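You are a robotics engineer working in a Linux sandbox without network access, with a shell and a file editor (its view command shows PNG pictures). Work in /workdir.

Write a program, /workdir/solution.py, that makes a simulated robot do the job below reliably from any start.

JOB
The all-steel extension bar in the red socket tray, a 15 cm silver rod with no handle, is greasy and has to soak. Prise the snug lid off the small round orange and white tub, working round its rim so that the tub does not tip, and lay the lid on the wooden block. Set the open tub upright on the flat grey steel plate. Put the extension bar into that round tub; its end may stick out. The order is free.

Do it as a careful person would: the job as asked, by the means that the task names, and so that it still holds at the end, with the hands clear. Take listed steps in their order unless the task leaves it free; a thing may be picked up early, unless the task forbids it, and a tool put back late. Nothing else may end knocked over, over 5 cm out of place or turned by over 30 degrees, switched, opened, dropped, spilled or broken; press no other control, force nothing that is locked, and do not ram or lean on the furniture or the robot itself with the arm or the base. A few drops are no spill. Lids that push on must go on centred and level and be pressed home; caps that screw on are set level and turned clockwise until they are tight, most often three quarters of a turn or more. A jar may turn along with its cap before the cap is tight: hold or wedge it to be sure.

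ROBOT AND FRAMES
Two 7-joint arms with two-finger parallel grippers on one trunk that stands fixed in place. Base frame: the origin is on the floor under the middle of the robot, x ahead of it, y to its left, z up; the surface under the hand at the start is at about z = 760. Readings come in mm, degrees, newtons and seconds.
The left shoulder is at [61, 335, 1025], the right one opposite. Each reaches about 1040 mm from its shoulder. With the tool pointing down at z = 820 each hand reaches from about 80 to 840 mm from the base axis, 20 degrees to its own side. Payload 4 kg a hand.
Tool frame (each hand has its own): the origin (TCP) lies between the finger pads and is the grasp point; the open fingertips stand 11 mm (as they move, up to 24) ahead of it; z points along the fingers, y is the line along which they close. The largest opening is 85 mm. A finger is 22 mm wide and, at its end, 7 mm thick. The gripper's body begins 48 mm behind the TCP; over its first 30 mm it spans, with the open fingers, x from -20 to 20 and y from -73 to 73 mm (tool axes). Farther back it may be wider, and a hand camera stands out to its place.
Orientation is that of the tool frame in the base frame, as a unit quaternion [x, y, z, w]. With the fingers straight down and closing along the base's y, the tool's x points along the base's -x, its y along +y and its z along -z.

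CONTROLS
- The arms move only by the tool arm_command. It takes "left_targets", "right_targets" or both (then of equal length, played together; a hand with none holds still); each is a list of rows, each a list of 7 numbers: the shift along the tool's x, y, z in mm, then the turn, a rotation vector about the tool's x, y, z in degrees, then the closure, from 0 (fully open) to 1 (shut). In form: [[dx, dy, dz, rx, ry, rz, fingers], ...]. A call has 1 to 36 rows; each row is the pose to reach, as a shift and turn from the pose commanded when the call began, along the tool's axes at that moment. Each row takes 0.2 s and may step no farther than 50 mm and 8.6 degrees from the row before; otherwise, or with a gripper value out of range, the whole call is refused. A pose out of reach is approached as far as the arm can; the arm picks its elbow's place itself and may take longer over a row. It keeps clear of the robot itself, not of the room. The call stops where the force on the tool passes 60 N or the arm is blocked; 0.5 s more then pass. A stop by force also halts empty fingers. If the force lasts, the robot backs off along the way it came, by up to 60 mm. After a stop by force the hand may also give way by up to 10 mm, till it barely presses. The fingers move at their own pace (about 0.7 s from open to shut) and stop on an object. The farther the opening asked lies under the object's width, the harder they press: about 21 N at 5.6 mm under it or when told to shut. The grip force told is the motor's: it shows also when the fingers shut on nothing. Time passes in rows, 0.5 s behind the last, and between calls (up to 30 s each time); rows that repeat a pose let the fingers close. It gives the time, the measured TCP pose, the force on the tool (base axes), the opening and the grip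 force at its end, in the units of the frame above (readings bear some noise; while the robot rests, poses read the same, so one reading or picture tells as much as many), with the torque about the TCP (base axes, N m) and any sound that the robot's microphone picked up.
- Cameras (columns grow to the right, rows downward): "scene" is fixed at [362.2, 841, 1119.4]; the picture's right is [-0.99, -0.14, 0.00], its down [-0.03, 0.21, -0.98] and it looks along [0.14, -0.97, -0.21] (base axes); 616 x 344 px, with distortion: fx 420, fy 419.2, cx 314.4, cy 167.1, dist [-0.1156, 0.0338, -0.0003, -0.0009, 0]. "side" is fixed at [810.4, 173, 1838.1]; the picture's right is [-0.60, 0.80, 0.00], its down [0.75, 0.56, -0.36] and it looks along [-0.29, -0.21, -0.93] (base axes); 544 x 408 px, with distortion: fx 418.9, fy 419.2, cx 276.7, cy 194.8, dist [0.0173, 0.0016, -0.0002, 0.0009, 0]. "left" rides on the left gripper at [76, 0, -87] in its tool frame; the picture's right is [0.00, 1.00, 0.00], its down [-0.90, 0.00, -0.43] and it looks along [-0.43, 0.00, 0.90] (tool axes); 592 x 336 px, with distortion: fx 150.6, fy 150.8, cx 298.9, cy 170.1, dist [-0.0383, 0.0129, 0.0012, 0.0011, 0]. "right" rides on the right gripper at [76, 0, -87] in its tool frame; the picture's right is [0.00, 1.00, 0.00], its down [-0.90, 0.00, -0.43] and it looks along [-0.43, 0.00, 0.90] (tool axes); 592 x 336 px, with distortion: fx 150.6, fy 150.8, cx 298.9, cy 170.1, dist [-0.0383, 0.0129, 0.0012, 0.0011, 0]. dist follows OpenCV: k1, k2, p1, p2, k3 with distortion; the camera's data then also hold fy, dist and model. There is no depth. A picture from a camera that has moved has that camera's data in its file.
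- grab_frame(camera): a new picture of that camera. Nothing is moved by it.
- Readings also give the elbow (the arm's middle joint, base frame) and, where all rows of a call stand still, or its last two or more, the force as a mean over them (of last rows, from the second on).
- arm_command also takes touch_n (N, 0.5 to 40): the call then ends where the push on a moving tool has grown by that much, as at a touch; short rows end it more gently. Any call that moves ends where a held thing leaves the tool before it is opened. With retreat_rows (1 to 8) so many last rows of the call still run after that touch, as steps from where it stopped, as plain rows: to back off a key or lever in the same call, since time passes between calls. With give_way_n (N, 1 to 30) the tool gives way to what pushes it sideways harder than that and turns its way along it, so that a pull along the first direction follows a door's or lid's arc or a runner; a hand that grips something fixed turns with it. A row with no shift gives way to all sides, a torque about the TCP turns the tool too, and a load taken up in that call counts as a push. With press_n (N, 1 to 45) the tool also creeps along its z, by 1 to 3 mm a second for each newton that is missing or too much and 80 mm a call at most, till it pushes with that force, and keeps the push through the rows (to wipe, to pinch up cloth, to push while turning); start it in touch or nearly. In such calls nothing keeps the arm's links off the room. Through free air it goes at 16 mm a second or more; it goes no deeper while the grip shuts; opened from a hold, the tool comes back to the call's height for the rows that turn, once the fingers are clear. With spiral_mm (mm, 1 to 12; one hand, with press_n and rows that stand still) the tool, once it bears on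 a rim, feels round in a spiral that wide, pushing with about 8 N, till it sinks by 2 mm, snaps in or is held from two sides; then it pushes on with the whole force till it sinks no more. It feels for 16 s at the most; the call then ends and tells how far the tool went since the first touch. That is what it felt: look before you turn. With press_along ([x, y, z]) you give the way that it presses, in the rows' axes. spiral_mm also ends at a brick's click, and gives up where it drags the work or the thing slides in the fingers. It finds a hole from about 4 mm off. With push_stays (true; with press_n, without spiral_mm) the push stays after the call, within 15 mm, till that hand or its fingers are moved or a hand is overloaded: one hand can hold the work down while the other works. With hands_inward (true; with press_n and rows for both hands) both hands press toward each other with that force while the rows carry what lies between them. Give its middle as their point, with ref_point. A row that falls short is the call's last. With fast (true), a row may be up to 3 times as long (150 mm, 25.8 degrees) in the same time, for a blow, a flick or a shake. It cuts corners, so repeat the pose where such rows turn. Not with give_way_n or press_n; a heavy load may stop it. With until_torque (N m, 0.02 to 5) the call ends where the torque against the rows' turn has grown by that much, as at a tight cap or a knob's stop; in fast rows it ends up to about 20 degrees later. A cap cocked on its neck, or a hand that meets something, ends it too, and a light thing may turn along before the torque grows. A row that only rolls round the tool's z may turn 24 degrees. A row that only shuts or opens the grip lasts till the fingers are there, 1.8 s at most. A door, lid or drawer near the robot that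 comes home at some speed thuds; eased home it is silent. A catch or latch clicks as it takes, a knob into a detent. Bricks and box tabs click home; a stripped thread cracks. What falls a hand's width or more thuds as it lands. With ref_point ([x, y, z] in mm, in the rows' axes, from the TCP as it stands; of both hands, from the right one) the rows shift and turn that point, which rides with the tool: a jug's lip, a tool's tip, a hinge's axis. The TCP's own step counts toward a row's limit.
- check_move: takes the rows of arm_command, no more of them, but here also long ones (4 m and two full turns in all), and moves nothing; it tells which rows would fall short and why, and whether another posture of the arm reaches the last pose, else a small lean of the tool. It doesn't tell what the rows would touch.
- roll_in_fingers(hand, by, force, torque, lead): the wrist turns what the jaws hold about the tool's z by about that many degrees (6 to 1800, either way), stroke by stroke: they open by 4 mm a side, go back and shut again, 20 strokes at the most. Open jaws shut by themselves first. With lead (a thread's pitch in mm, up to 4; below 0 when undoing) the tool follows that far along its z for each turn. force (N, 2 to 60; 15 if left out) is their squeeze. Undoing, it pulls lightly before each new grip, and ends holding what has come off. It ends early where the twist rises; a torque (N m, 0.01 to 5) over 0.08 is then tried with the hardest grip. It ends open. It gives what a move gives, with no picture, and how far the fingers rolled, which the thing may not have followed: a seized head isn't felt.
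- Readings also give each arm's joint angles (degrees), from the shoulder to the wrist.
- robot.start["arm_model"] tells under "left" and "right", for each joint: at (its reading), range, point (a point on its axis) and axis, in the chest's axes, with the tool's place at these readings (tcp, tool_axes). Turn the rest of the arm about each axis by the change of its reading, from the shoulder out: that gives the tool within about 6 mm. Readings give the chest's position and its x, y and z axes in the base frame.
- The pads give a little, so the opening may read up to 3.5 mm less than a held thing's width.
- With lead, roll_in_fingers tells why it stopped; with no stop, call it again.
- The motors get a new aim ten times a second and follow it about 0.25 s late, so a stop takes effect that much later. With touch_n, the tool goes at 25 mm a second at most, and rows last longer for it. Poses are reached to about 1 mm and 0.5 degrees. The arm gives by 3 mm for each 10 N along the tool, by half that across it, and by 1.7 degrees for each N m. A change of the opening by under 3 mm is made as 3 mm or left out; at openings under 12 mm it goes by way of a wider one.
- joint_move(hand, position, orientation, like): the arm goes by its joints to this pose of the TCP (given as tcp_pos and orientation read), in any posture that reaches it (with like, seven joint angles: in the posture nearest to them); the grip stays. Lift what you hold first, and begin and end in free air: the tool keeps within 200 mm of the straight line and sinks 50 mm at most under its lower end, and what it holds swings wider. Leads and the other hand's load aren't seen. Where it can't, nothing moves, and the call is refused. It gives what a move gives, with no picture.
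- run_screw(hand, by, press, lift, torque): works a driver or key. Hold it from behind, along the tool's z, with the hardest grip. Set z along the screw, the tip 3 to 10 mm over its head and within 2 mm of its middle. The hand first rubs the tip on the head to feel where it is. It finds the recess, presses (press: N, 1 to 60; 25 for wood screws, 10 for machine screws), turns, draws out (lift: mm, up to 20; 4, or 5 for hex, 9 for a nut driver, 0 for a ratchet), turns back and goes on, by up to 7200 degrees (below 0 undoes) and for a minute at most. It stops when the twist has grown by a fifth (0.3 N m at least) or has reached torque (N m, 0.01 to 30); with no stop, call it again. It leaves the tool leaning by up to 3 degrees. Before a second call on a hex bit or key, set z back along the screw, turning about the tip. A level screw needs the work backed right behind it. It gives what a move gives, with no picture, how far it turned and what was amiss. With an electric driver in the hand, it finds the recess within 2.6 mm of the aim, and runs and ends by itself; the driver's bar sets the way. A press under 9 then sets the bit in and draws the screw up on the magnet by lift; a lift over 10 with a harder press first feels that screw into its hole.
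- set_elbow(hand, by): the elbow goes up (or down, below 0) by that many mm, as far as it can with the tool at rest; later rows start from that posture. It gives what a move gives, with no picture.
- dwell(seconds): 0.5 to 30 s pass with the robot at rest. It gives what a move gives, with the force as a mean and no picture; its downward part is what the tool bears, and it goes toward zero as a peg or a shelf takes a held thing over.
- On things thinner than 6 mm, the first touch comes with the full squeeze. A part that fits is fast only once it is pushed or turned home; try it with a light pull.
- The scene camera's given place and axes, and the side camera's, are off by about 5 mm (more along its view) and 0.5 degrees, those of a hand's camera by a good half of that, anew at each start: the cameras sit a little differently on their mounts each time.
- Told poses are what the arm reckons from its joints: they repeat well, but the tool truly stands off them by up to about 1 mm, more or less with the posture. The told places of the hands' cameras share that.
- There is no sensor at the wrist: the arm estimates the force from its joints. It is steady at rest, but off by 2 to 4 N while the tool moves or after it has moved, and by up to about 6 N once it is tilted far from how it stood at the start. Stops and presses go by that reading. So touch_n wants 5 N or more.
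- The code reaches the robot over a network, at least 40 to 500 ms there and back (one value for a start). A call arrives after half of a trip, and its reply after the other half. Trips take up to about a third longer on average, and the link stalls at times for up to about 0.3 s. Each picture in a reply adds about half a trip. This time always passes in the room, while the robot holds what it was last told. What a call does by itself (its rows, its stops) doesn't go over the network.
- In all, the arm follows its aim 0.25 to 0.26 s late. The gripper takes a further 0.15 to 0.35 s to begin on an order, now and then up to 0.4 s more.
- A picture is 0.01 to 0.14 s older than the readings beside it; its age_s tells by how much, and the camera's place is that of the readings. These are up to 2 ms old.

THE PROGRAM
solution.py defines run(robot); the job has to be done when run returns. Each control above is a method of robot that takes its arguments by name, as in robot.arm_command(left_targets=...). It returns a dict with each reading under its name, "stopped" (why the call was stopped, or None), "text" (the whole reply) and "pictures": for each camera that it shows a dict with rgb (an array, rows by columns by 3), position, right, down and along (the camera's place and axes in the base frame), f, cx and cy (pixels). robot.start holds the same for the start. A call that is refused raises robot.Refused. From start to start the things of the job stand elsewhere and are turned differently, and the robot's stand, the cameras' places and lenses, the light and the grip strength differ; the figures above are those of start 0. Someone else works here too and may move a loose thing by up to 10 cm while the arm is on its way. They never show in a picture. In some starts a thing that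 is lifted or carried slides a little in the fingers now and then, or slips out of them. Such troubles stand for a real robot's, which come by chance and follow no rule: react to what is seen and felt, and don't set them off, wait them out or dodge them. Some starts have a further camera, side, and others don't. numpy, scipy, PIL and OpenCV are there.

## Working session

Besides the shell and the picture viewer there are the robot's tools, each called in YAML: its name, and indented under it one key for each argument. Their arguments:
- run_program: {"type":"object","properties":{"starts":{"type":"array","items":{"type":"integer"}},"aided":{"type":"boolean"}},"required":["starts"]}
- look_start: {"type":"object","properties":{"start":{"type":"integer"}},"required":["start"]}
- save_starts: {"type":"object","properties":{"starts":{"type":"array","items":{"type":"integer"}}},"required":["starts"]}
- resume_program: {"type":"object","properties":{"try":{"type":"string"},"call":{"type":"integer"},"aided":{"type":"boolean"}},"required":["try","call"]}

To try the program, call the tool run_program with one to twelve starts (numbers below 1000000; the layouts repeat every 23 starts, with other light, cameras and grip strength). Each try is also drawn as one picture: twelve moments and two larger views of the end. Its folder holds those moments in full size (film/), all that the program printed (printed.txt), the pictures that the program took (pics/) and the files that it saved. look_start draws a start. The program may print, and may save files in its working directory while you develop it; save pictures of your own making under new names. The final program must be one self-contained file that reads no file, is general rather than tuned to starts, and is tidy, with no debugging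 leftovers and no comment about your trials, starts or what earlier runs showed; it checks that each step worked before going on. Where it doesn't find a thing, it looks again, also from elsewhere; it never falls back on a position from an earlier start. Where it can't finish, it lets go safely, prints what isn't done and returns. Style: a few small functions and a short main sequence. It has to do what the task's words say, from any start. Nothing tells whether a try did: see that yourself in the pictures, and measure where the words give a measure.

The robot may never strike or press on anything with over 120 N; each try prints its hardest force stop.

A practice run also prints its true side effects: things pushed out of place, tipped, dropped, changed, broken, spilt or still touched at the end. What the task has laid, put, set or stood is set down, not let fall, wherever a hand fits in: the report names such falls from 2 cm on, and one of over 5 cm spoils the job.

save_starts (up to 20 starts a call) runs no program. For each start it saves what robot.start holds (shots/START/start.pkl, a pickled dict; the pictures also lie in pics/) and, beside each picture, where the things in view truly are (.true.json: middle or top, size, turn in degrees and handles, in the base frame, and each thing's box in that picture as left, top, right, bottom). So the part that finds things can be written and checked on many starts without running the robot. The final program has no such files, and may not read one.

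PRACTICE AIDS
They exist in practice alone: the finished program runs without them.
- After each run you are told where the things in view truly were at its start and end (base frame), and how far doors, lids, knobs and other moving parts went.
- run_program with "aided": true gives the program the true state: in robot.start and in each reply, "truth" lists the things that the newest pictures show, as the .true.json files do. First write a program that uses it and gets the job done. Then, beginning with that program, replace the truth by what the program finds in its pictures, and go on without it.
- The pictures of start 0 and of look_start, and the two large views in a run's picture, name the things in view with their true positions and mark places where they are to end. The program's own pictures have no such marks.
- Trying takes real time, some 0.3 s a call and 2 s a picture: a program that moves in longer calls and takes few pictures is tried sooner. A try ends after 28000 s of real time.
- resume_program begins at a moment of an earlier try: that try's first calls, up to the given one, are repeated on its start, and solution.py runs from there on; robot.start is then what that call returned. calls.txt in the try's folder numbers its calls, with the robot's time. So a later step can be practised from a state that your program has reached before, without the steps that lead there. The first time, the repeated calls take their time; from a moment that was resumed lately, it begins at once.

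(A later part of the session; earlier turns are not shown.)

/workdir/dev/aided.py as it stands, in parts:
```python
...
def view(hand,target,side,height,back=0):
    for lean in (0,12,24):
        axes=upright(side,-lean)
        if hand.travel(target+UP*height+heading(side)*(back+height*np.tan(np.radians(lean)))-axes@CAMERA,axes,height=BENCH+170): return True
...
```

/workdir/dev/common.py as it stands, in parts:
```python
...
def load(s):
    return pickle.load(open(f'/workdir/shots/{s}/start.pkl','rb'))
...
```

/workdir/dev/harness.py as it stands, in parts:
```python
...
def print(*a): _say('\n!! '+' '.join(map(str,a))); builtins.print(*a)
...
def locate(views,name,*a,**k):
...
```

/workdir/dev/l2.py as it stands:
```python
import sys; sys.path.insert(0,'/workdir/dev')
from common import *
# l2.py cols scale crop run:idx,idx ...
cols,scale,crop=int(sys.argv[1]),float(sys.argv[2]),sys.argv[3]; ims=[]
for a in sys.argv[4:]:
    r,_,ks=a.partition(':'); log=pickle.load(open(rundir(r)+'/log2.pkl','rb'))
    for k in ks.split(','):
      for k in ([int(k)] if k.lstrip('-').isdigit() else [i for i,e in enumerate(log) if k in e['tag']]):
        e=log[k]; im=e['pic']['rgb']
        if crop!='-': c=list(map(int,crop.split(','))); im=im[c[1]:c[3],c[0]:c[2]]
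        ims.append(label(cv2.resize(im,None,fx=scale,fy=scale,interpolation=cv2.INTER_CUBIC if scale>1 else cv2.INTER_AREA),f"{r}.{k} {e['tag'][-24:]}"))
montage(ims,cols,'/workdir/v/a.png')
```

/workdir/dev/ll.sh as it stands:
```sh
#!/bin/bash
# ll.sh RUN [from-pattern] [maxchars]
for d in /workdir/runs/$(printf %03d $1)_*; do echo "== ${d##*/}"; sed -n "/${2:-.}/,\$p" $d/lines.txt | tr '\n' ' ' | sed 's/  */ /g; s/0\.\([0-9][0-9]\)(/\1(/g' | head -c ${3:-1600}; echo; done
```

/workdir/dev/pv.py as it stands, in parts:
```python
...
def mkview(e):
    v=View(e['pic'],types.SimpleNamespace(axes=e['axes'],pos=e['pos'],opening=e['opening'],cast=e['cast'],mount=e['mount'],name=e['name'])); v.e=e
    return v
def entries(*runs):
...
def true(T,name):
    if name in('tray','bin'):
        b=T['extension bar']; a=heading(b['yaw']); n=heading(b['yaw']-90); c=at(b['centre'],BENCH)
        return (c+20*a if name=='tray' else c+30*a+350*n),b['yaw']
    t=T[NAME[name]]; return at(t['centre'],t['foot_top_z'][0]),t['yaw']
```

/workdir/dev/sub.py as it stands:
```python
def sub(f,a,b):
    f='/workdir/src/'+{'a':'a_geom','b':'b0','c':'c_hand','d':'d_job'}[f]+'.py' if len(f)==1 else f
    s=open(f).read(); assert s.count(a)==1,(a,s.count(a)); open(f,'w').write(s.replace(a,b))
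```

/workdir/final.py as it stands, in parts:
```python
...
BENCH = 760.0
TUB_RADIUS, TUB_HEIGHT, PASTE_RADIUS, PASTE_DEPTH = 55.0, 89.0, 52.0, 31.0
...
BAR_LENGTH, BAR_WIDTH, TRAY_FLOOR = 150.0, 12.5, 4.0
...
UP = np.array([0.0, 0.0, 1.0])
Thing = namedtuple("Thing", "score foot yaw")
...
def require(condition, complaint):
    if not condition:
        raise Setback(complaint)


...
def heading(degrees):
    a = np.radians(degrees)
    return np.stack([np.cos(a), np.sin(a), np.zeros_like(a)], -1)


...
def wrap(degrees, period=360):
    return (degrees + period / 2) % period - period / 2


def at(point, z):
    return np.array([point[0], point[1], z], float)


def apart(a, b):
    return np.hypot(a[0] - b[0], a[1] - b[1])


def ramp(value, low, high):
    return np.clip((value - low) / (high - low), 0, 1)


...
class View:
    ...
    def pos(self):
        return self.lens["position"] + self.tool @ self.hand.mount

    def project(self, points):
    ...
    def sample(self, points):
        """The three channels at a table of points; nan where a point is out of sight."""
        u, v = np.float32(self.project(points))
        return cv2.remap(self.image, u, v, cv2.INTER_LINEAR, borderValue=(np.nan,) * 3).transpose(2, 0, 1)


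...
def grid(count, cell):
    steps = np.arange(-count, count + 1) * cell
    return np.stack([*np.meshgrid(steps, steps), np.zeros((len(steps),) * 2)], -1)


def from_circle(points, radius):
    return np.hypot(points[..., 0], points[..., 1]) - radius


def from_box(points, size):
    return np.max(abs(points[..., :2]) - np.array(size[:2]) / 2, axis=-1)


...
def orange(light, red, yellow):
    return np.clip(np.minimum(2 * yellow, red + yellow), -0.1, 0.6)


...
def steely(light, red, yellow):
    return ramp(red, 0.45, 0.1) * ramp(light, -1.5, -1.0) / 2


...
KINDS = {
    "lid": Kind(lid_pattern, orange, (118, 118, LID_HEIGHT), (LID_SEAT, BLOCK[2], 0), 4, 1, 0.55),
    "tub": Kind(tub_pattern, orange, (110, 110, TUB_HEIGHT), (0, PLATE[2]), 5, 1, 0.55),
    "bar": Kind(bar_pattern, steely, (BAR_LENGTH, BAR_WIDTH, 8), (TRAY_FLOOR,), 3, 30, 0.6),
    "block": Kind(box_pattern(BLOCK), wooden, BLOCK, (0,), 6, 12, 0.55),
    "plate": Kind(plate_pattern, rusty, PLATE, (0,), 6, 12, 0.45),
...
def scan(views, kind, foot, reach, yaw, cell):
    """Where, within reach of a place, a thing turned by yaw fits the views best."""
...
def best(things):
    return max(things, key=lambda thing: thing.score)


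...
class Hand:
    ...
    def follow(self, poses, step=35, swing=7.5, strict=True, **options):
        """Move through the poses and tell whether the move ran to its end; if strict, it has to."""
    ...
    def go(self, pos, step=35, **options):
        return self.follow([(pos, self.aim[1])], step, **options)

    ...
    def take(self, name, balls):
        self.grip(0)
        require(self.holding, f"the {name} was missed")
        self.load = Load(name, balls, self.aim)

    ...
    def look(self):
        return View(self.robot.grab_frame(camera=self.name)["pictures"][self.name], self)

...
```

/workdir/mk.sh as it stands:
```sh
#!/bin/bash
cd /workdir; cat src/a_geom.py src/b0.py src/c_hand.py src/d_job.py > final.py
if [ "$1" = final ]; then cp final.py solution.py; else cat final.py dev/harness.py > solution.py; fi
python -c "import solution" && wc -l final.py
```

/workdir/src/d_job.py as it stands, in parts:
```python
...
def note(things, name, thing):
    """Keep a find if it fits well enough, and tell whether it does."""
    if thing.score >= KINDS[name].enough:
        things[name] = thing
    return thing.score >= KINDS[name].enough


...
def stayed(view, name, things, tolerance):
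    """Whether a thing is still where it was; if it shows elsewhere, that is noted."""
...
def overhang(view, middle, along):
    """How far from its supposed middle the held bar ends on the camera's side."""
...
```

View /workdir/v/a.png

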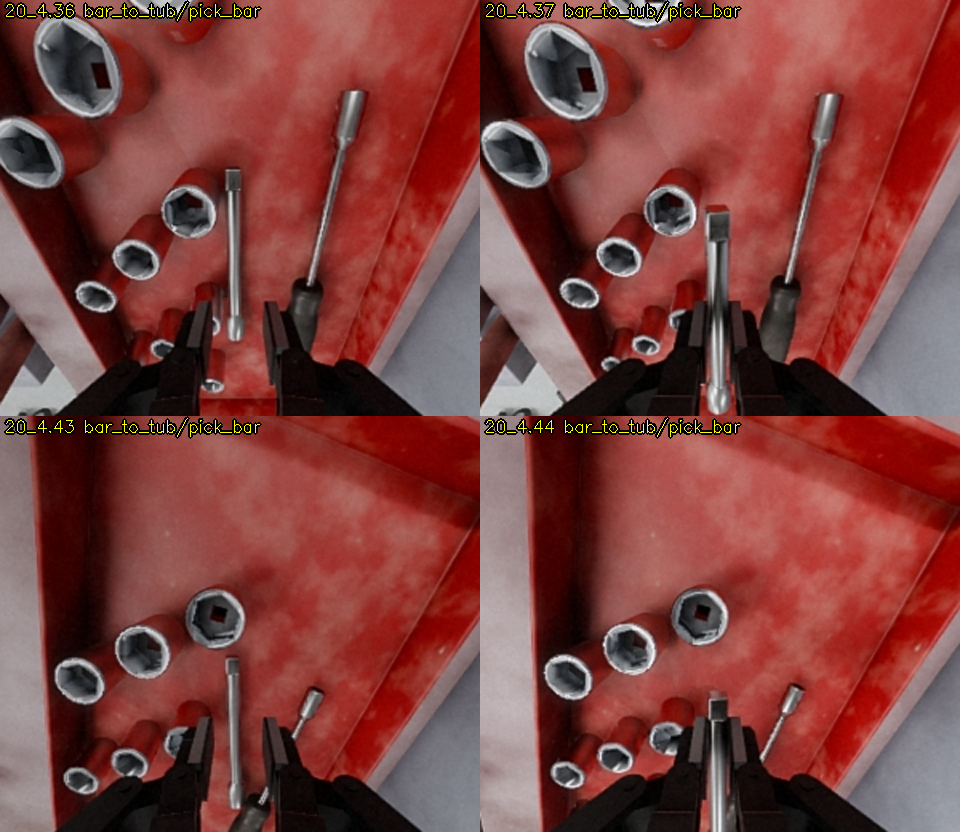

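```bash
cd /workdir && cat > dev/t11.py <<'EOF'
import sys; sys.path.insert(0,'/workdir/dev')
from pv import *
from multiprocessing import Pool
S=[]
for n,e in entries(15,16,17,18,19,20):
    if 'extension bar' not in e['T']: continue
    v=mkview(e); t=e['T']['extension bar']; c=np.array(t['centre'],float)
    if c[2]>780: continue
    d=np.linalg.norm(v.pos-c); u,w=v.project(c)
    if d<300 and 150<u<450 and 20<w<250: S.append((n,v,c,t['yaw'],d))
print(len(S), sum(s[4]<190 for s in S))
def pat(wd,wl,ww):
    def p(points,eye,cell):
        return (ramp(from_box(points,(BAR_LENGTH,wd)),cell,-cell), from_box(points,(BAR_LENGTH+wl,ww))<0)
    return p
shades=dict(steely=steely,bare=lambda l,r,y: ramp(r,.45,.1)/2, tight=lambda l,r,y: ramp(r,.4,.2)/2, t3=lambda l,r,y: ramp(r,.3,.1)/2)
def job(a):
    sh,wd,wl,ww=a
    KINDS['bar']=KINDS['bar']._replace(shade=shades[sh],pattern=pat(wd,wl,ww))
    tr,de,al=[],[],[]
    for n,v,c,yaw,d in S[::2]:
        k=KINDS['bar']
        def fine(found):
            for shrink in (2,4):
                found=best([scan([v],k,found.foot,10*k.cell/shrink if shrink>2 else 12,y,k.cell/shrink) for y in found.yaw+6/shrink**2*np.arange(-2,3)])
            return found
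        f=fine(Thing(0,at(c,764),yaw)); tr.append((f.score,d)); al.append(abs((f.foot-c)@heading(yaw)))
        # decoy: hide the bar, search around
        import copy
        w=copy.copy(v); w.image=v.image.copy()
        box=np.array([c+heading(yaw)*i*80+heading(yaw+90)*j*11 for i in(-1,1) for j in(-1,1)])
        side=np.nanmedian(v.sample(c+grid(30,3)).reshape(3,-1),axis=1)
        cv2.fillConvexPoly(w.image,cv2.convexHull(np.int32(np.column_stack(w.project(box)))),tuple(map(float,side)))
        de.append(locate([w],'bar',at(c,764)).score)
    tr=np.array(tr)
    return a,'true far %.2f/%.2f near %.2f/%.2f decoy %.2f/%.2f along %.0f/%.0f'%(tr[tr[:,1]>190,0].min(),np.median(tr[tr[:,1]>190,0]),tr[tr[:,1]<190,0].min(),np.median(tr[tr[:,1]<190,0]),np.median(de),max(de),np.median(al),max(al))
cv2.setNumThreads(1)
with Pool(4) as P:
    for r in P.imap(job,[(s,*p) for s in ('bare','tight','t3') for p in ((12.5,50,28.5),(12.5,24,22),(14,24,24),(10,24,20),(12.5,40,22))]): print(*r,flush=True)
EOF
nproc; time python dev/t11.py
```

```text
2
59 11
('bare', 12.5, 50, 28.5) true far 0.55/0.72 near 0.36/0.42 decoy 0.53/0.63 along 6/18
('bare', 12.5, 24, 22) true far 0.54/0.70 near 0.36/0.42 decoy 0.49/0.61 along 5/18
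('bare', 14, 24, 24) true far 0.49/0.64 near 0.32/0.38 decoy 0.49/0.55 along 5/18
('bare', 10, 24, 20) true far 0.63/0.80 near 0.41/0.48 decoy 0.55/0.71 along 4/19
('bare', 12.5, 40, 22) true far 0.54/0.71 near 0.37/0.43 decoy 0.53/0.61 along 6/18
('tight', 12.5, 50, 28.5) true far 0.55/0.72 near 0.36/0.42 decoy 0.52/0.64 along 6/18
('tight', 12.5, 24, 22) true far 0.54/0.70 near 0.36/0.42 decoy 0.49/0.61 along 5/18
('tight', 14, 24, 24) true far 0.49/0.64 near 0.33/0.38 decoy 0.49/0.55 along 5/18
('tight', 10, 24, 20) true far 0.64/0.79 near 0.41/0.48 decoy 0.55/0.71 along 4/19
('tight', 12.5, 40, 22) true far 0.54/0.71 near 0.37/0.43 decoy 0.53/0.61 along 6/18
('t3', 12.5, 50, 28.5) true far 0.50/0.68 near 0.34/0.41 decoy 0.51/0.58 along 5/18
('t3', 12.5, 24, 22) true far 0.49/0.66 near 0.34/0.40 decoy 0.48/0.56 along 4/18
('t3', 14, 24, 24) true far 0.44/0.60 near 0.31/0.36 decoy 0.46/0.52 along 4/18
('t3', 10, 24, 20) true far 0.59/0.77 near 0.40/0.47 decoy 0.48/0.65 along 4/19
('t3', 12.5, 40, 22) true far 0.49/0.67 near 0.35/0.41 decoy 0.50/0.55 along 5/18
real	2m0.619s
user	3m52.644s
sys	0m0.996s
```

```bash
cd /workdir && python - <<'EOF'
import re
s=open('dev/t11.py').read()
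s=s.replace("if d<300 and 150<u<450 and 20<w<250:","if 195<d<300 and 150<u<450 and 20<w<250 and e['opening']>20:").replace("S[::2]","S")
s=s[:s.index("    return a,'true far")]+"""    return a,' '.join('%d/%d'%(100*t[0],100*q) for t,q in zip(tr,de)),'min %.2f maxdecoy %.2f mindiff %.2f'%(tr[:,0].min(),max(de),(tr[:,0]-de).min())
cv2.setNumThreads(1)
S=S[::2]; print([s[0] for s in S])
with Pool(2) as P:
    for r in P.imap(job,[(s,*p) for s in ('bare','t3') for p in ((10,24,20),(10,60,26),(9,50,20),(10,80,20))]): print(*r,flush=True)
"""
open('dev/t11.py','w').write(s)
EOF
time python dev/t11.py
```

```text
30 0
['15_1.31', '15_7.31', '16_30.30', '16_53.31', '16_70.33', '19_10.25', '19_10.30', '19_10.32', '20_4.35', '20_4.41', '20_4.43', '20_4.49', '20_4.55', '20_4.57', '20_5.40']
('bare', 10, 24, 20) 89/54 86/54 82/53 87/54 85/52 80/53 78/55 79/46 70/42 72/45 83/29 81/46 76/45 83/30 81/72 min 0.70 maxdecoy 0.72 mindiff 0.09
('bare', 10, 60, 26) 87/52 85/51 83/49 86/51 87/51 79/45 80/46 82/46 69/47 69/48 65/32 78/49 73/48 71/32 81/72 min 0.65 maxdecoy 0.72 mindiff 0.09
('bare', 9, 50, 20) 87/52 87/51 85/49 87/51 87/51 83/47 82/49 81/47 74/47 75/47 72/29 83/49 79/48 79/29 80/74 min 0.73 maxdecoy 0.75 mindiff 0.06
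('bare', 10, 80, 20) 90/55 87/54 84/52 88/54 86/52 81/45 79/49 80/45 72/49 70/50 62/33 79/52 74/51 70/33 82/70 min 0.63 maxdecoy 0.71 mindiff 0.12
('t3', 10, 24, 20) 87/47 82/46 78/46 85/47 81/45 75/44 73/48 75/41 66/37 68/40 77/29 77/45 71/44 77/29 80/65 min 0.66 maxdecoy 0.66 mindiff 0.14
('t3', 10, 60, 26) 86/50 82/49 79/48 84/49 82/48 75/45 75/50 78/42 65/46 65/47 60/32 74/48 69/48 65/32 81/66 min 0.61 maxdecoy 0.66 mindiff 0.15
('t3', 9, 50, 20) 89/50 86/49 82/48 87/49 84/48 79/42 77/49 78/44 71/46 71/46 68/29 80/48 75/47 74/29 82/68 min 0.68 maxdecoy 0.69 mindiff 0.13
('t3', 10, 80, 20) 88/53 84/52 79/51 86/52 82/50 77/46 74/52 76/38 68/48 66/50 57/33 75/52 70/51 63/33 81/64 min 0.58 maxdecoy 0.65 mindiff 0.16
real	0m48.329s
user	1m20.705s
sys	0m1.045s
```

```bash
cd /workdir && cat > /tmp/e.py <<'EOF'
import sys; sys.path.insert(0,'dev')
from sub import sub
sub('b','''    return (ramp(from_box(points, (BAR_LENGTH, BAR_WIDTH)), cell, -cell),
            from_box(points, (BAR_LENGTH + 50, BAR_WIDTH + 16)) < 0)''','''    """Narrower than the bar, whose flanks mirror the tray."""
    return ramp(from_box(points, (BAR_LENGTH, 9)), cell, -cell), from_box(points, (BAR_LENGTH + 50, 20)) < 0''')
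sub('b','ramp(red, 0.45, 0.1) * ramp(light, -1.5, -1.0) / 2','ramp(red, 0.45, 0.1) / 2')
sub('d','''    for p in poses[1:]:
        left.follow([p], 4)
''','''    left.follow(poses[1:], 4)
''')
sub('d','''    points = grid(20, 2)
    shade = orange(*view.sample(tub + UP * (TUB_HEIGHT - PASTE_DEPTH) + points))[from_circle(points, 42) < 0]
    return np.mean(shade < np.nanmedian(shade) / 2) > 0.02
''','''    rings = heading(np.arange(0.0, 360, 3)) * np.arange(34, 47, 2)[:, None, None]
    shade = orange(*view.sample(tub + UP * (TUB_HEIGHT - PASTE_DEPTH) + rings)).mean(0)
    return np.nanmin(shade) < 0.4 * np.nanmedian(shade)
''')
sub('d','Whether something grey stands out of the paste.','Whether something grey hides a piece of the paste along the tub\'s wall.')
sub('d','''    reach = np.arange(-10, 170, 2)
    across = np.cross(along, UP)
    shade = steely(*view.sample(middle + reach[:, None] * along + np.array([-13, -2, 2, 13])[:, None, None] * across))
    proud = np.nan_to_num(shade[1:3].mean(0) - np.minimum(shade[0], shade[3]) - 0.17, nan=0.01)
    return reach[np.argmax(np.cumsum(proud * (reach < 150)))]
''','''    reach = np.arange(0, 150, 2)
    lines = middle + reach[:, None] * along + np.array([-1.5, 0, 1.5])[:, None, None] * [0, 1, 0]
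    _, red, _ = view.sample(view.hand.pos + lines @ view.tool.T)
    return reach[np.argmax((red.min(0) > 0.3) | (reach == reach[-1]))] - 5
''')
sub('d','''    middle, along = right.axes.T @ (bar.foot + UP * 8 - pos), right.axes.T @ heading(yaw)
    right.take("bar", [(*middle + along * reach, 10) for reach in range(-70, 71, 20)])
    right.go(pos + UP * 70, 10)
    end = middle + along * (overhang(right.look(), right.pos + right.axes @ middle, heading(yaw)) - BAR_LENGTH)
''','''    middle, along = right.axes.T @ (bar.foot + UP * 8 - pos) * [1, 0, 1], right.axes.T @ heading(yaw)
    right.take("bar", [(*middle + along * reach, 10) for reach in range(-70, 71, 20)])
    require(8 < right.opening < 20, "what the fingers hold is not the bar")
    reach = overhang(right.look(), middle, along)
    right.go(pos + UP * 70, 10)
    end = middle + along * (min(reach, overhang(right.look(), middle, along)) - BAR_LENGTH)
''')
sub('d','''    right.go(pos - UP * 6, 5, strict=False, touch_n=6)
''','''    right.go(pos - UP * 12, 5, strict=False, touch_n=6)
    require(right.holding and right.pos[2] < pos[2] + 25, "the bar did not go down into the tub")
''')
sub('d','''    left.go(foot + hold * [0.97, 0.97, 1] - UP, 2, strict=False, touch_n=14)
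    require(left.holding and left.reply["left_contact_force"][2] > -5, "the plate does not bear the tub")
''','''    seat = foot + hold * [0.97, 0.97, 1]
    touched = not left.go(seat - UP, 2, strict=False, touch_n=14)
    require(left.holding and left.pos[2] < seat[2] + 8, "the tub did not come down level")
    require(touched or left.reply["left_contact_force"][2] > -5, "the plate does not bear the tub")
''')
sub('d','foot + hold + back + UP * 23','foot + hold + back + UP * 30')
sub('d','heading(around) * 40 + UP * 5 - hold), 10)','heading(around) * 40 - hold), 10)')
EOF
python /tmp/e.py && ./mk.sh
```

```text
833 final.py
```

run_program:
  starts: [0,1,3,7,8,9,11,25,27,33]
  aided: true

```text
start 0: the program ran to its end; ended at 270 s after 163 calls; force stops 0; side effects: none; picture: runs/021_start0/film.png
truly, at the start (base frame, mm): lid middle [497.0, 119.0, 848.0], turned -132.0 degrees; oak bench block middle [675.0, 235.0, 790.0], turned 32.0 degrees; hand cleaner tub middle [497.0, 119.0, 805.0], turned -132.0 degrees; surface plate middle [360.0, -59.0, 777.0], turned -104.0 degrees; extension bar middle [749.0, -226.0, 773.0], turned 135.0 degrees
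truly, at the end (base frame, mm): lid middle [674.0, 238.0, 825.0], turned -55.0 degrees; oak bench block middle [675.0, 235.0, 790.0], turned 32.0 degrees; hand cleaner tub middle [362.0, -61.0, 839.0], turned -131.0 degrees; surface plate middle [360.0, -59.0, 777.0], turned -104.0 degrees; extension bar middle [349.0, -37.0, 864.0], turned 119.0 degrees
Setback: the bar has moved
Done.

start 1: the program ran to its end; ended at 265 s after 166 calls; force stops 0; side effects: none; picture: runs/021_start1/film.png
truly, at the start (base frame, mm): lid middle [507.0, 168.0, 848.0], turned 62.0 degrees; oak bench block middle [706.0, 387.0, 790.0], turned 53.0 degrees; hand cleaner tub middle [507.0, 168.0, 805.0], turned 62.0 degrees; surface plate middle [329.0, -12.0, 777.0], turned -117.0 degrees; extension bar middle [750.0, -226.0, 773.0], turned 135.0 degrees; drive socket middle [627.0, -136.0, 786.0], turned 45.0 degrees; drive socket middle [623.0, -183.0, 786.0], turned 45.0 degrees; drive socket middle [619.0, -230.0, 786.0], turned 45.0 degrees; drive socket middle [691.0, -200.0, 785.0], turned 45.0 degrees; drive socket middle [687.0, -247.0, 785.0], turned 45.0 degrees; drive socket middle [682.0, -293.0, 784.0], turned 45.0 degrees; socket tray middle [735.0, -212.0, 782.0], turned 45.0 degrees
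truly, at the end (base frame, mm): lid middle [706.0, 385.0, 825.0], turned -176.0 degrees; oak bench block middle [706.0, 387.0, 790.0], turned 53.0 degrees; hand cleaner tub middle [327.0, -11.0, 839.0], turned 61.0 degrees; surface plate middle [329.0, -12.0, 777.0], turned -117.0 degrees; extension bar middle [314.0, 9.0, 862.0], turned 120.0 degrees
Setback: the bar has moved
Done.

start 3: the program ran to its end; ended at 385 s after 215 calls; force stops 0; side effects: none; picture: runs/021_start3/film.png
truly, at the start (base frame, mm): lid middle [610.0, 249.0, 848.0], turned -146.0 degrees; oak bench block middle [704.0, 399.0, 790.0], turned 52.0 degrees; hand cleaner tub middle [610.0, 249.0, 805.0], turned -146.0 degrees; surface plate middle [335.0, -6.0, 777.0], turned -11.0 degrees; extension bar middle [749.0, -226.0, 773.0], turned 135.0 degrees; drive socket middle [627.0, -137.0, 786.0], turned 45.0 degrees; drive socket middle [623.0, -183.0, 786.0], turned 45.0 degrees; drive socket middle [619.0, -230.0, 786.0], turned 45.0 degrees; drive socket middle [691.0, -200.0, 785.0], turned 45.0 degrees; drive socket middle [687.0, -247.0, 785.0], turned 45.0 degrees
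truly, at the end (base frame, mm): lid middle [704.0, 399.0, 825.0], turned -36.0 degrees; oak bench block middle [704.0, 399.0, 790.0], turned 52.0 degrees; hand cleaner tub middle [337.0, -6.0, 839.0], turned -146.0 degrees; surface plate middle [335.0, -6.0, 777.0], turned -11.0 degrees; extension bar middle [749.0, -226.0, 773.0], turned 135.0 degrees
Setback: the bar has moved
Setback: the bar has moved
Setback: the bar has moved
Setback: the bar has moved
Setback: the bar has moved
Setback: the bar has moved
Not done: the bar in the tub

start 7: the program ran to its end; ended at 386 s after 228 calls; force stops 0; side effects: none; picture: runs/021_start7/film.png
truly, at the start (base frame, mm): lid middle [523.0, 237.0, 848.0], turned 112.0 degrees; oak bench block middle [758.0, 300.0, 790.0], turned 48.0 degrees; hand cleaner tub middle [523.0, 237.0, 805.0], turned 112.0 degrees; surface plate middle [438.0, 38.0, 777.0], turned -30.0 degrees; extension bar middle [749.0, -226.0, 773.0], turned 135.0 degrees; drive socket middle [627.0, -137.0, 786.0], turned 45.0 degrees; drive socket middle [623.0, -183.0, 786.0], turned 45.0 degrees; drive socket middle [619.0, -230.0, 786.0], turned 45.0 degrees; drive socket middle [691.0, -200.0, 785.0], turned 45.0 degrees
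truly, at the end (base frame, mm): lid middle [762.0, 300.0, 825.0], turned -126.0 degrees; oak bench block middle [758.0, 300.0, 790.0], turned 48.0 degrees; hand cleaner tub middle [439.0, 35.0, 839.0], turned 114.0 degrees; surface plate middle [438.0, 38.0, 777.0], turned -30.0 degrees; extension bar middle [749.0, -226.0, 773.0], turned 135.0 degrees
Setback: the bar has moved
Setback: the bar has moved
Setback: the bar has moved
Setback: the bar has moved
Setback: the bar has moved
Setback: the bar has moved
Not done: the bar in the tub

start 8: the program ran to its end; ended at 244 s after 149 calls; force stops 0; side effects: none; picture: runs/021_start8/film.png
truly, at the start (base frame, mm): lid middle [534.0, 131.0, 848.0], turned 67.0 degrees; oak bench block middle [665.0, 348.0, 790.0], turned -6.0 degrees; hand cleaner tub middle [534.0, 131.0, 805.0], turned 67.0 degrees; surface plate middle [352.0, 20.0, 777.0], turned -145.0 degrees; extension bar middle [785.0, -191.0, 773.0], turned 135.0 degrees; drive socket middle [658.0, -148.0, 786.0], turned 45.0 degrees; drive socket middle [654.0, -195.0, 786.0], turned 45.0 degrees; drive socket middle [663.0, -101.0, 786.0], turned 45.0 degrees; drive socket middle [726.0, -165.0, 785.0], turned 45.0 degrees; drive socket middle [722.0, -212.0, 785.0], turned 45.0 degrees; drive socket middle [718.0, -258.0, 784.0], turned 45.0 degrees
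truly, at the end (base frame, mm): lid middle [662.0, 351.0, 825.0], turned 117.0 degrees; oak bench block middle [665.0, 348.0, 790.0], turned -6.0 degrees; hand cleaner tub middle [352.0, 22.0, 839.0], turned 66.0 degrees; surface plate middle [352.0, 20.0, 777.0], turned -145.0 degrees; extension bar middle [339.0, 42.0, 862.0], turned 120.0 degrees
Done.

start 9: the program ran to its end; ended at 348 s after 235 calls; force stops 0; side effects: none; picture: runs/021_start9/film.png
truly, at the start (base frame, mm): lid middle [545.0, 200.0, 848.0], turned 155.0 degrees; oak bench block middle [692.0, 302.0, 790.0], turned -24.0 degrees; hand cleaner tub middle [545.0, 200.0, 805.0], turned 155.0 degrees; surface plate middle [344.0, 1.0, 777.0], turned -173.0 degrees; extension bar middle [749.0, -226.0, 773.0], turned 135.0 degrees; drive socket middle [627.0, -137.0, 786.0], turned 45.0 degrees; drive socket middle [623.0, -183.0, 786.0], turned 45.0 degrees; drive socket middle [619.0, -230.0, 786.0], turned 45.0 degrees; drive socket middle [691.0, -200.0, 785.0], turned 45.0 degrees; drive socket middle [687.0, -247.0, 785.0], turned 45.0 degrees
truly, at the end (base frame, mm): lid middle [690.0, 303.0, 825.0], turned 164.0 degrees; oak bench block middle [692.0, 302.0, 790.0], turned -24.0 degrees; hand cleaner tub middle [343.0, 4.0, 839.0], turned 154.0 degrees; surface plate middle [344.0, 1.0, 777.0], turned -173.0 degrees; extension bar middle [330.0, 28.0, 864.0], turned 119.0 degrees
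Setback: the bar has moved
Setback: the bar has moved
Setback: the bar has moved
Setback: the bar has moved
Setback: the bar has moved
Not done: the bar in the tub

start 11: the program ran to its end; ended at 255 s after 151 calls; force stops 0; side effects: none; picture: runs/021_start11/film.png
truly, at the start (base frame, mm): lid middle [462.0, 74.0, 848.0], turned 42.0 degrees; oak bench block middle [689.0, 361.0, 790.0], turned 118.0 degrees; hand cleaner tub middle [462.0, 74.0, 805.0], turned 42.0 degrees; surface plate middle [351.0, -119.0, 777.0], turned 135.0 degrees; extension bar middle [714.0, -262.0, 773.0], turned 135.0 degrees
truly, at the end (base frame, mm): lid middle [686.0, 362.0, 825.0], turned 94.0 degrees; oak bench block middle [689.0, 361.0, 790.0], turned 119.0 degrees; hand cleaner tub middle [352.0, -117.0, 839.0], turned 43.0 degrees; surface plate middle [351.0, -119.0, 777.0], turned 135.0 degrees; extension bar middle [339.0, -94.0, 864.0], turned 119.0 degrees
Done.

start 25: the program ran to its end; ended at 226 s after 142 calls; force stops 0; side effects: none; picture: runs/021_start25/film.png
truly, at the start (base frame, mm): lid middle [304.0, -48.0, 848.0], turned 106.0 degrees; oak bench block middle [320.0, 288.0, 790.0], turned 28.0 degrees; hand cleaner tub middle [304.0, -48.0, 805.0], turned 106.0 degrees; surface plate middle [333.0, -267.0, 777.0], turned -86.0 degrees; extension bar middle [790.0, -130.0, 773.0], turned -180.0 degrees; castor wheel middle [610.0, 220.0, 816.0], turned 89.0 degrees; drive socket middle [640.0, -153.0, 786.0], turned 90.0 degrees; drive socket middle [670.0, -189.0, 786.0], turned 90.0 degrees; drive socket middle [700.0, -225.0, 786.0], turned 90.0 degrees; drive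 socket middle [730.0, -153.0, 785.0], turned 90.0 degrees; drive socket middle [760.0, -189.0, 785.0], turned 90.0 degrees
truly, at the end (base frame, mm): lid middle [320.0, 290.0, 825.0], turned 87.0 degrees; oak bench block middle [320.0, 288.0, 790.0], turned 28.0 degrees; hand cleaner tub middle [331.0, -265.0, 839.0], turned 108.0 degrees; surface plate middle [333.0, -267.0, 777.0], turned -86.0 degrees; extension bar middle [318.0, -244.0, 863.0], turned 120.0 degrees
Done.

start 27: the program ran to its end; ended at 242 s after 148 calls; force stops 0; side effects: none; picture: runs/021_start27/film.png
truly, at the start (base frame, mm): lid middle [522.0, 221.0, 848.0], turned -130.0 degrees; oak bench block middle [671.0, 373.0, 790.0], turned -132.0 degrees; hand cleaner tub middle [522.0, 221.0, 805.0], turned -130.0 degrees; surface plate middle [415.0, 69.0, 777.0], turned 136.0 degrees; extension bar middle [785.0, -191.0, 773.0], turned 135.0 degrees
truly, at the end (base frame, mm): lid middle [671.0, 372.0, 825.0], turned -37.0 degrees; oak bench block middle [671.0, 373.0, 790.0], turned -132.0 degrees; hand cleaner tub middle [417.0, 69.0, 839.0], turned -130.0 degrees; surface plate middle [415.0, 69.0, 777.0], turned 136.0 degrees; extension bar middle [402.0, 91.0, 863.0], turned 121.0 degrees
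Done.

start 33: the program ran to its end; ended at 259 s after 145 calls; force stops 0; side effects: none; picture: runs/021_start33/film.png
truly, at the start (base frame, mm): lid middle [561.0, 149.0, 848.0], turned -175.0 degrees; oak bench block middle [738.0, 238.0, 790.0], turned 134.0 degrees; hand cleaner tub middle [561.0, 149.0, 805.0], turned -175.0 degrees; surface plate middle [423.0, -26.0, 777.0], turned -32.0 degrees; extension bar middle [785.0, -262.0, 773.0], turned 135.0 degrees; drive socket middle [663.0, -172.0, 786.0], turned 45.0 degrees; drive socket middle [658.0, -219.0, 786.0], turned 45.0 degrees; drive socket middle [654.0, -265.0, 786.0], turned 45.0 degrees; drive socket middle [726.0, -236.0, 785.0], turned 45.0 degrees; drive socket middle [722.0, -282.0, 785.0], turned 45.0 degrees
truly, at the end (base frame, mm): lid middle [740.0, 238.0, 825.0], turned -146.0 degrees; oak bench block middle [738.0, 238.0, 790.0], turned 134.0 degrees; hand cleaner tub middle [423.0, -28.0, 839.0], turned -174.0 degrees; surface plate middle [423.0, -26.0, 777.0], turned -32.0 degrees; extension bar middle [411.0, -5.0, 863.0], turned 119.0 degrees
Done.
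```

```bash
cd /workdir && dev/ll.sh 21 pick_bar 420
```

```text
== 021_start0
<pick_bar #119 206s> bar27:75(3,-1) bar28:70(17,74) !! Setback: the bar has moved <bar_to_tub #127 217s> tub29:95(-1,0^34) bar31:83(2,-2) bar32:82(1,-2) <pick_bar #137 230s> bar33:74(3,-2) bar34:84(5,-4) overhang 71 {bar 751,-225,844 t2} overhang 71 op 10.7 <dip_bar #149 245s> {bar 426,-126,949 t2} tub37:89(-1,-1^34) {bar 348,-37,972 t52} {bar 348,-37,866 t52} [stop#155 stopped in row 24 (right hand): the force on th
== 021_start1
<pick_bar #122 204s> bar27:77(2,-2) bar28:73(16,74) !! Setback: the bar has moved <bar_to_tub #130 213s> tub29:94(-1,-1^34) bar31:83(2,-3) bar32:85(-1,-1) <pick_bar #140 226s> bar33:76(2,-2) bar34:81(5,-5) {bar 750,-226,773 t3} overhang 73 {bar 751,-226,844 t3} overhang 73 op 10.8 <dip_bar #152 240s> {bar 391,-78,951 t4} tub37:88(-1,-1^34) {bar 313,9,973 t53} {bar 314,9,862 t52} [stop#158 stopped in row 24 (right han
== 021_start11
<pick_bar #125 214s> bar28:86(1,1) bar29:83(4,-2) {bar 715,-260,773 t4} overhang 71 {bar 715,-261,844 t4} overhang 71 op 10.8 <dip_bar #137 230s> {bar 416,-183,948 t4} tub32:89(-1,1^34) {bar 337,-93,969 t55} {bar 339,-95,864 t55} [stop#143 stopped in row 24 (right hand): the force on the tool change] <bar_to_tub #145 246s> tub33:93(-2,0^34) !! Done. calls 151 checks 34 
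== 021_start25
<pick_bar #116 189s> bar27:81(4,1) bar28:84(5,1) {bar 790,-129,773 t3} overhang 75 {bar 790,-129,843 t3} overhang 75 op 11.2 <dip_bar #128 203s> {bar 393,-330,945 t11} tub31:88(0,1^34) {bar 317,-243,971 t52} {bar 317,-243,864 t53} [stop#134 stopped in row 24 (right hand): the force on the tool change] <bar_to_tub #136 219s> tub32:92(-2,-1^34) !! Done. calls 142 checks 32 
== 021_start27
<pick_bar #122 204s> bar27:75(3,-1) bar28:82(7,-6) overhang 73 {bar 786,-191,844 t0} overhang 73 op 11.1 <dip_bar #134 218s> {bar 481,4,946 t10} tub31:87(-1,1^34) {bar 401,92,972 t52} {bar 403,90,865 t52} [stop#140 stopped in row 24 (right hand): the force on the tool change] <bar_to_tub #142 234s> tub32:91(-2,1^34) !! Done. calls 148 checks 33 
== 021_start3
<pick_bar #115 231s> bar27:76(3,-1) bar28:74(17,74) !! Setback: the bar has moved <bar_to_tub #123 243s> tub29:95(-2,0^34) bar31:84(2,-2) bar32:85(1,-1) <pick_bar #133 258s> bar33:78(3,-1) bar34:72(17,74) !! Setback: the bar has moved <bar_to_tub #141 270s> tub35:95(-2,0^34) bar37:84(2,-2) bar38:85(1,-1) <pick_bar #151 286s> bar39:77(3,-1) bar40:74(17,74) !! Setback: the bar has moved <bar_to_tub #159 297s> tub41:95(
== 021_start33
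<pick_bar #119 213s> bar27:75(3,-2) bar28:80(8,-7) overhang 75 {bar 785,-261,845 t0} overhang 73 op 10.8 <dip_bar #131 230s> {bar 487,-92,951 t0} tub31:88(-1,0^34) {bar 409,-5,973 t52} {bar 410,-6,864 t52} [stop#137 stopped in row 24 (right hand): the force on the tool change] <bar_to_tub #139 248s> tub32:92(0,0^34) !! Done. calls 145 checks 32 
== 021_start7
<pick_bar #128 241s> bar28:75(3,-2) bar29:73(17,73) !! Setback: the bar has moved <bar_to_tub #136 253s> tub30:94(-1,0^34) bar32:83(3,-3) bar33:83(1,-1) <pick_bar #146 268s> bar34:76(3,-1) bar35:72(17,74) !! Setback: the bar has moved <bar_to_tub #154 279s> tub36:94(-1,0^34) bar38:83(2,-3) bar39:82(0,-1) <pick_bar #164 293s> bar40:76(3,-1) bar41:72(17,73) !! Setback: the bar has moved <bar_to_tub #172 304s> tub42:95(
== 021_start8
<pick_bar #123 205s> bar27:76(1,-1) bar28:82(6,-7) overhang 73 {bar 786,-190,843 t0} overhang 71 op 11.0 <dip_bar #135 219s> {bar 417,-45,946 t11} tub31:91(-2,0^34) {bar 338,42,974 t52} {bar 339,42,863 t52} [stop#141 stopped in row 24 (right hand): the force on the tool change] <bar_to_tub #143 235s> tub32:92(-1,-1^34) !! Done. calls 149 checks 33 
== 021_start9
<pick_bar #123 201s> bar27:76(4,-1) bar28:70(18,74) !! Setback: the bar has moved <bar_to_tub #131 211s> tub29:93(-1,2^34) bar31:82(3,-3) bar32:82(3,-2) <pick_bar #141 224s> bar33:76(4,-1) bar34:71(18,74) !! Setback: the bar has moved <bar_to_tub #149 234s> tub35:94(-1,2^34) bar37:82(3,-3) bar38:82(3,-2) <pick_bar #159 246s> bar39:78(4,-1) bar40:71(18,74) !! Setback: the bar has moved <bar_to_tub #167 256s> tub41:94(
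```

```bash
cd /workdir && python dev/l2.py 2 1.5 130,0,470,260 21_3:27,28 21_0:28,34 && cat > dev/t12.py <<'EOF'
import sys; sys.path.insert(0,'/workdir/dev')
from pv import *
for n,e in entries(21):
    if e['tag'].endswith('pick_bar') and e['opening']>20 and e['pos'][2]<870:
        v=mkview(e); c,y=true(e['T'],'bar'); f=locate([v],'bar',c,20)
        print(n,round(f.score,2),(f.foot-c).round(),round(wrap(f.yaw-y,180),1),e['pos'].round(),e['axes'][:,2].round(2))
EOF
python dev/t12.py
```

```text
21_0.28 0.84 [ 6. -5.  0.] 0.4 [ 738. -215.  855.] [ 0. -0. -1.]
21_0.34 0.84 [ 6. -5.  0.] 0.4 [ 739. -215.  855.] [-0.  0. -1.]
21_1.28 0.8 [ 5. -6.  0.] 0.0 [ 739. -215.  855.] [-0.  0. -1.]
21_1.34 0.81 [ 4. -4.  0.] 0.4 [ 740. -215.  856.] [ 0.  0. -1.]
21_11.29 0.83 [ 4. -2.  0.] 0.4 [ 702. -249.  856.] [-0. -0. -1.]
21_25.28 0.84 [ 6. -0.  0.] -0.4 [ 772. -128.  856.] [ 0.18  0.   -0.98]
21_27.28 0.82 [ 8. -7.  0.] 0.0 [ 773. -176.  857.] [ 0.12 -0.12 -0.98]
21_3.28 0.83 [ 4. -3.  0.] 0.0 [ 739. -215.  855.] [ 0.  0. -1.]
21_3.34 0.82 [ 4. -2.  0.] 0.4 [ 738. -215.  855.] [-0.   -0.01 -1.  ]
21_3.40 0.83 [ 6. -5.  0.] 0.4 [ 740. -213.  856.] [-0. -0. -1.]
21_3.46 0.82 [ 5. -4.  0.] 0.0 [ 739. -214.  854.] [ 0.  0. -1.]
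21_3.52 0.83 [ 4. -2.  0.] 0.4 [ 739. -214.  855.] [ 0.    0.01 -1.  ]
21_3.58 0.81 [ 3. -2.  0.] 0.8 [ 739. -215.  855.] [ 0.  0. -1.]
21_33.28 0.81 [ 7. -7.  0.] 0.4 [ 776. -250.  855.] [-0.  0. -1.]
21_7.29 0.83 [ 3. -2.  0.] 0.0 [ 740. -215.  855.] [-0. -0. -1.]
21_7.35 0.84 [ 6. -5.  0.] 0.0 [ 739. -215.  855.] [ 0.  0. -1.]
21_7.41 0.83 [ 6. -7.  0.] 0.0 [ 739. -214.  855.] [ 0.01  0.   -1.  ]
21_7.47 0.82 [ 6. -6.  0.] -0.4 [ 740. -215.  855.] [ 0.  0. -1.]
21_7.53 0.82 [ 3. -2.  0.] 0.0 [ 739. -215.  855.] [ 0.  0. -1.]
21_7.59 0.83 [ 4. -4.  0.] 0.0 [ 739. -215.  855.] [ 0. -0. -1.]
21_8.28 0.82 [ 6. -7.  0.] 0.0 [ 770. -176.  856.] [ 0.13 -0.13 -0.98]
21_9.28 0.83 [ 8. -5.  0.] 0.0 [ 741. -215.  854.] [ 0.  0. -1.]
21_9.34 0.82 [ 8. -6.  0.] 0.0 [ 741. -214.  855.] [-0.  0. -1.]
21_9.40 0.82 [ 7. -3.  0.] 0.4 [ 740. -214.  856.] [ 0.  0. -1.]
21_9.46 0.83 [ 7. -5.  0.] 0.4 [ 741. -214.  856.] [ 0. -0. -1.]
21_9.52 0.82 [ 8. -6.  0.] 0.0 [ 741. -214.  855.] [ 0.01 -0.01 -1.  ]
21_9.58 0.82 [ 7. -5.  0.] 0.0 [ 740. -214.  855.] [-0.  0. -1.]
```

View /workdir/v/a.png

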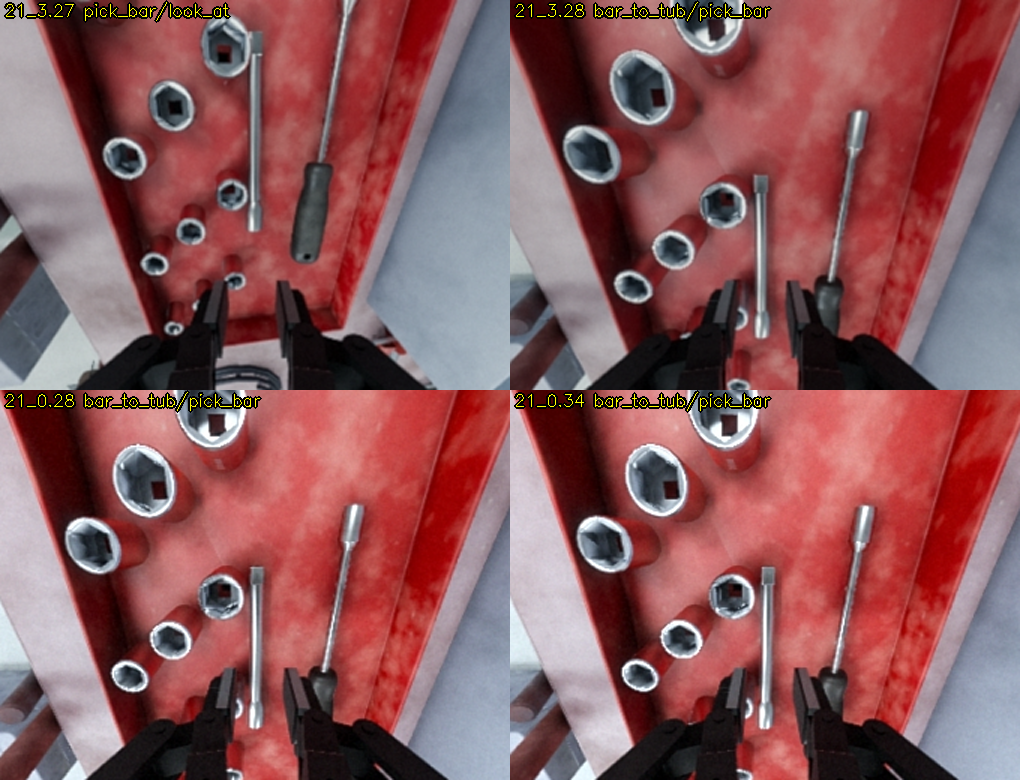

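```bash
cd /workdir && cat > /tmp/e.py <<'EOF'
import sys; sys.path.insert(0,'dev')
from sub import sub
sub('b','(TRAY_FLOOR,), 3, 30, 0.6)','(TRAY_FLOOR,), 3, 60, 0.6)')
sub('d','''    found = locate([view], name, known.foot, floors=[known.foot[2] - BENCH])
    turned = abs(wrap(found.yaw - known.yaw, 180))
    if found.score >= KINDS[name].enough * 0.7 and apart(found.foot, known.foot) < tolerance and turned < 8:
        return True
    note(things, name, found)
''','''    for reach in (25, 130):
        found = locate([view], name, known.foot, reach, [known.foot[2] - BENCH])
        turned = abs(wrap(found.yaw - known.yaw, 180))
        if found.score >= KINDS[name].enough * 0.8 and apart(found.foot, known.foot) < tolerance and turned < 8:
            return True
    note(things, name, found)
''')
sub('d','stayed(right.look(), "bar", right.things, 10)','stayed(right.look(), "bar", right.things, 12)')
EOF
python /tmp/e.py && ./mk.sh; dev/ll.sh 21 bar_to_tub 3000 | grep -A1 start9 | tail -c 700; python - <<'EOF'
import pickle,glob,collections
# what other things does the truth list?
c=collections.Counter()
for d in sorted(glob.glob('/workdir/runs/021_*')):
    log=pickle.load(open(d+'/log2.pkl','rb')); c.update(log[-1]['T'].keys())
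print(c)
EOF
```

```text
834 final.py
94(-1,2^34) bar43:82(3,-3) bar44:82(3,-2) <pick_bar #177 269s> bar45:77(5,-1) bar46:71(18,74) !! Setback: the bar has moved <bar_to_tub #185 278s> tub47:93(-1,2^34) bar49:82(3,-3) bar50:80(3,-2) <pick_bar #195 291s> bar51:76(5,-1) bar52:72(18,74) !! Setback: the bar has moved <bar_to_tub #203 299s> tub53:93(-2,1^34) bar55:82(3,-3) bar56:82(3,-2) <pick_bar #213 312s> bar57:75(5,-1) bar58:82(8,-5) {bar 752,-224,773 t5} overhang 73 {bar 751,-224,844 t5} overhang 75 op 10.8 <dip_bar #225 326s> {bar 406,-59,950 t5} tub61:87(0,1^34) {bar 330,28,973 t53} {bar 330,27,866 t53} [stop#231 stopped in row 24 (right hand): the force on the tool change] !! Not done: the bar in the tub calls 235 checks 57 
Counter({'lid': 10, 'oak bench block': 10, 'hand cleaner tub': 10, 'surface plate': 10, 'extension bar': 10, 'drive socket': 10, 'castor wheel': 10, 'nut driver': 10, 'socket tray': 10, 'grey tub': 10, 'pipe elbow': 10})
```

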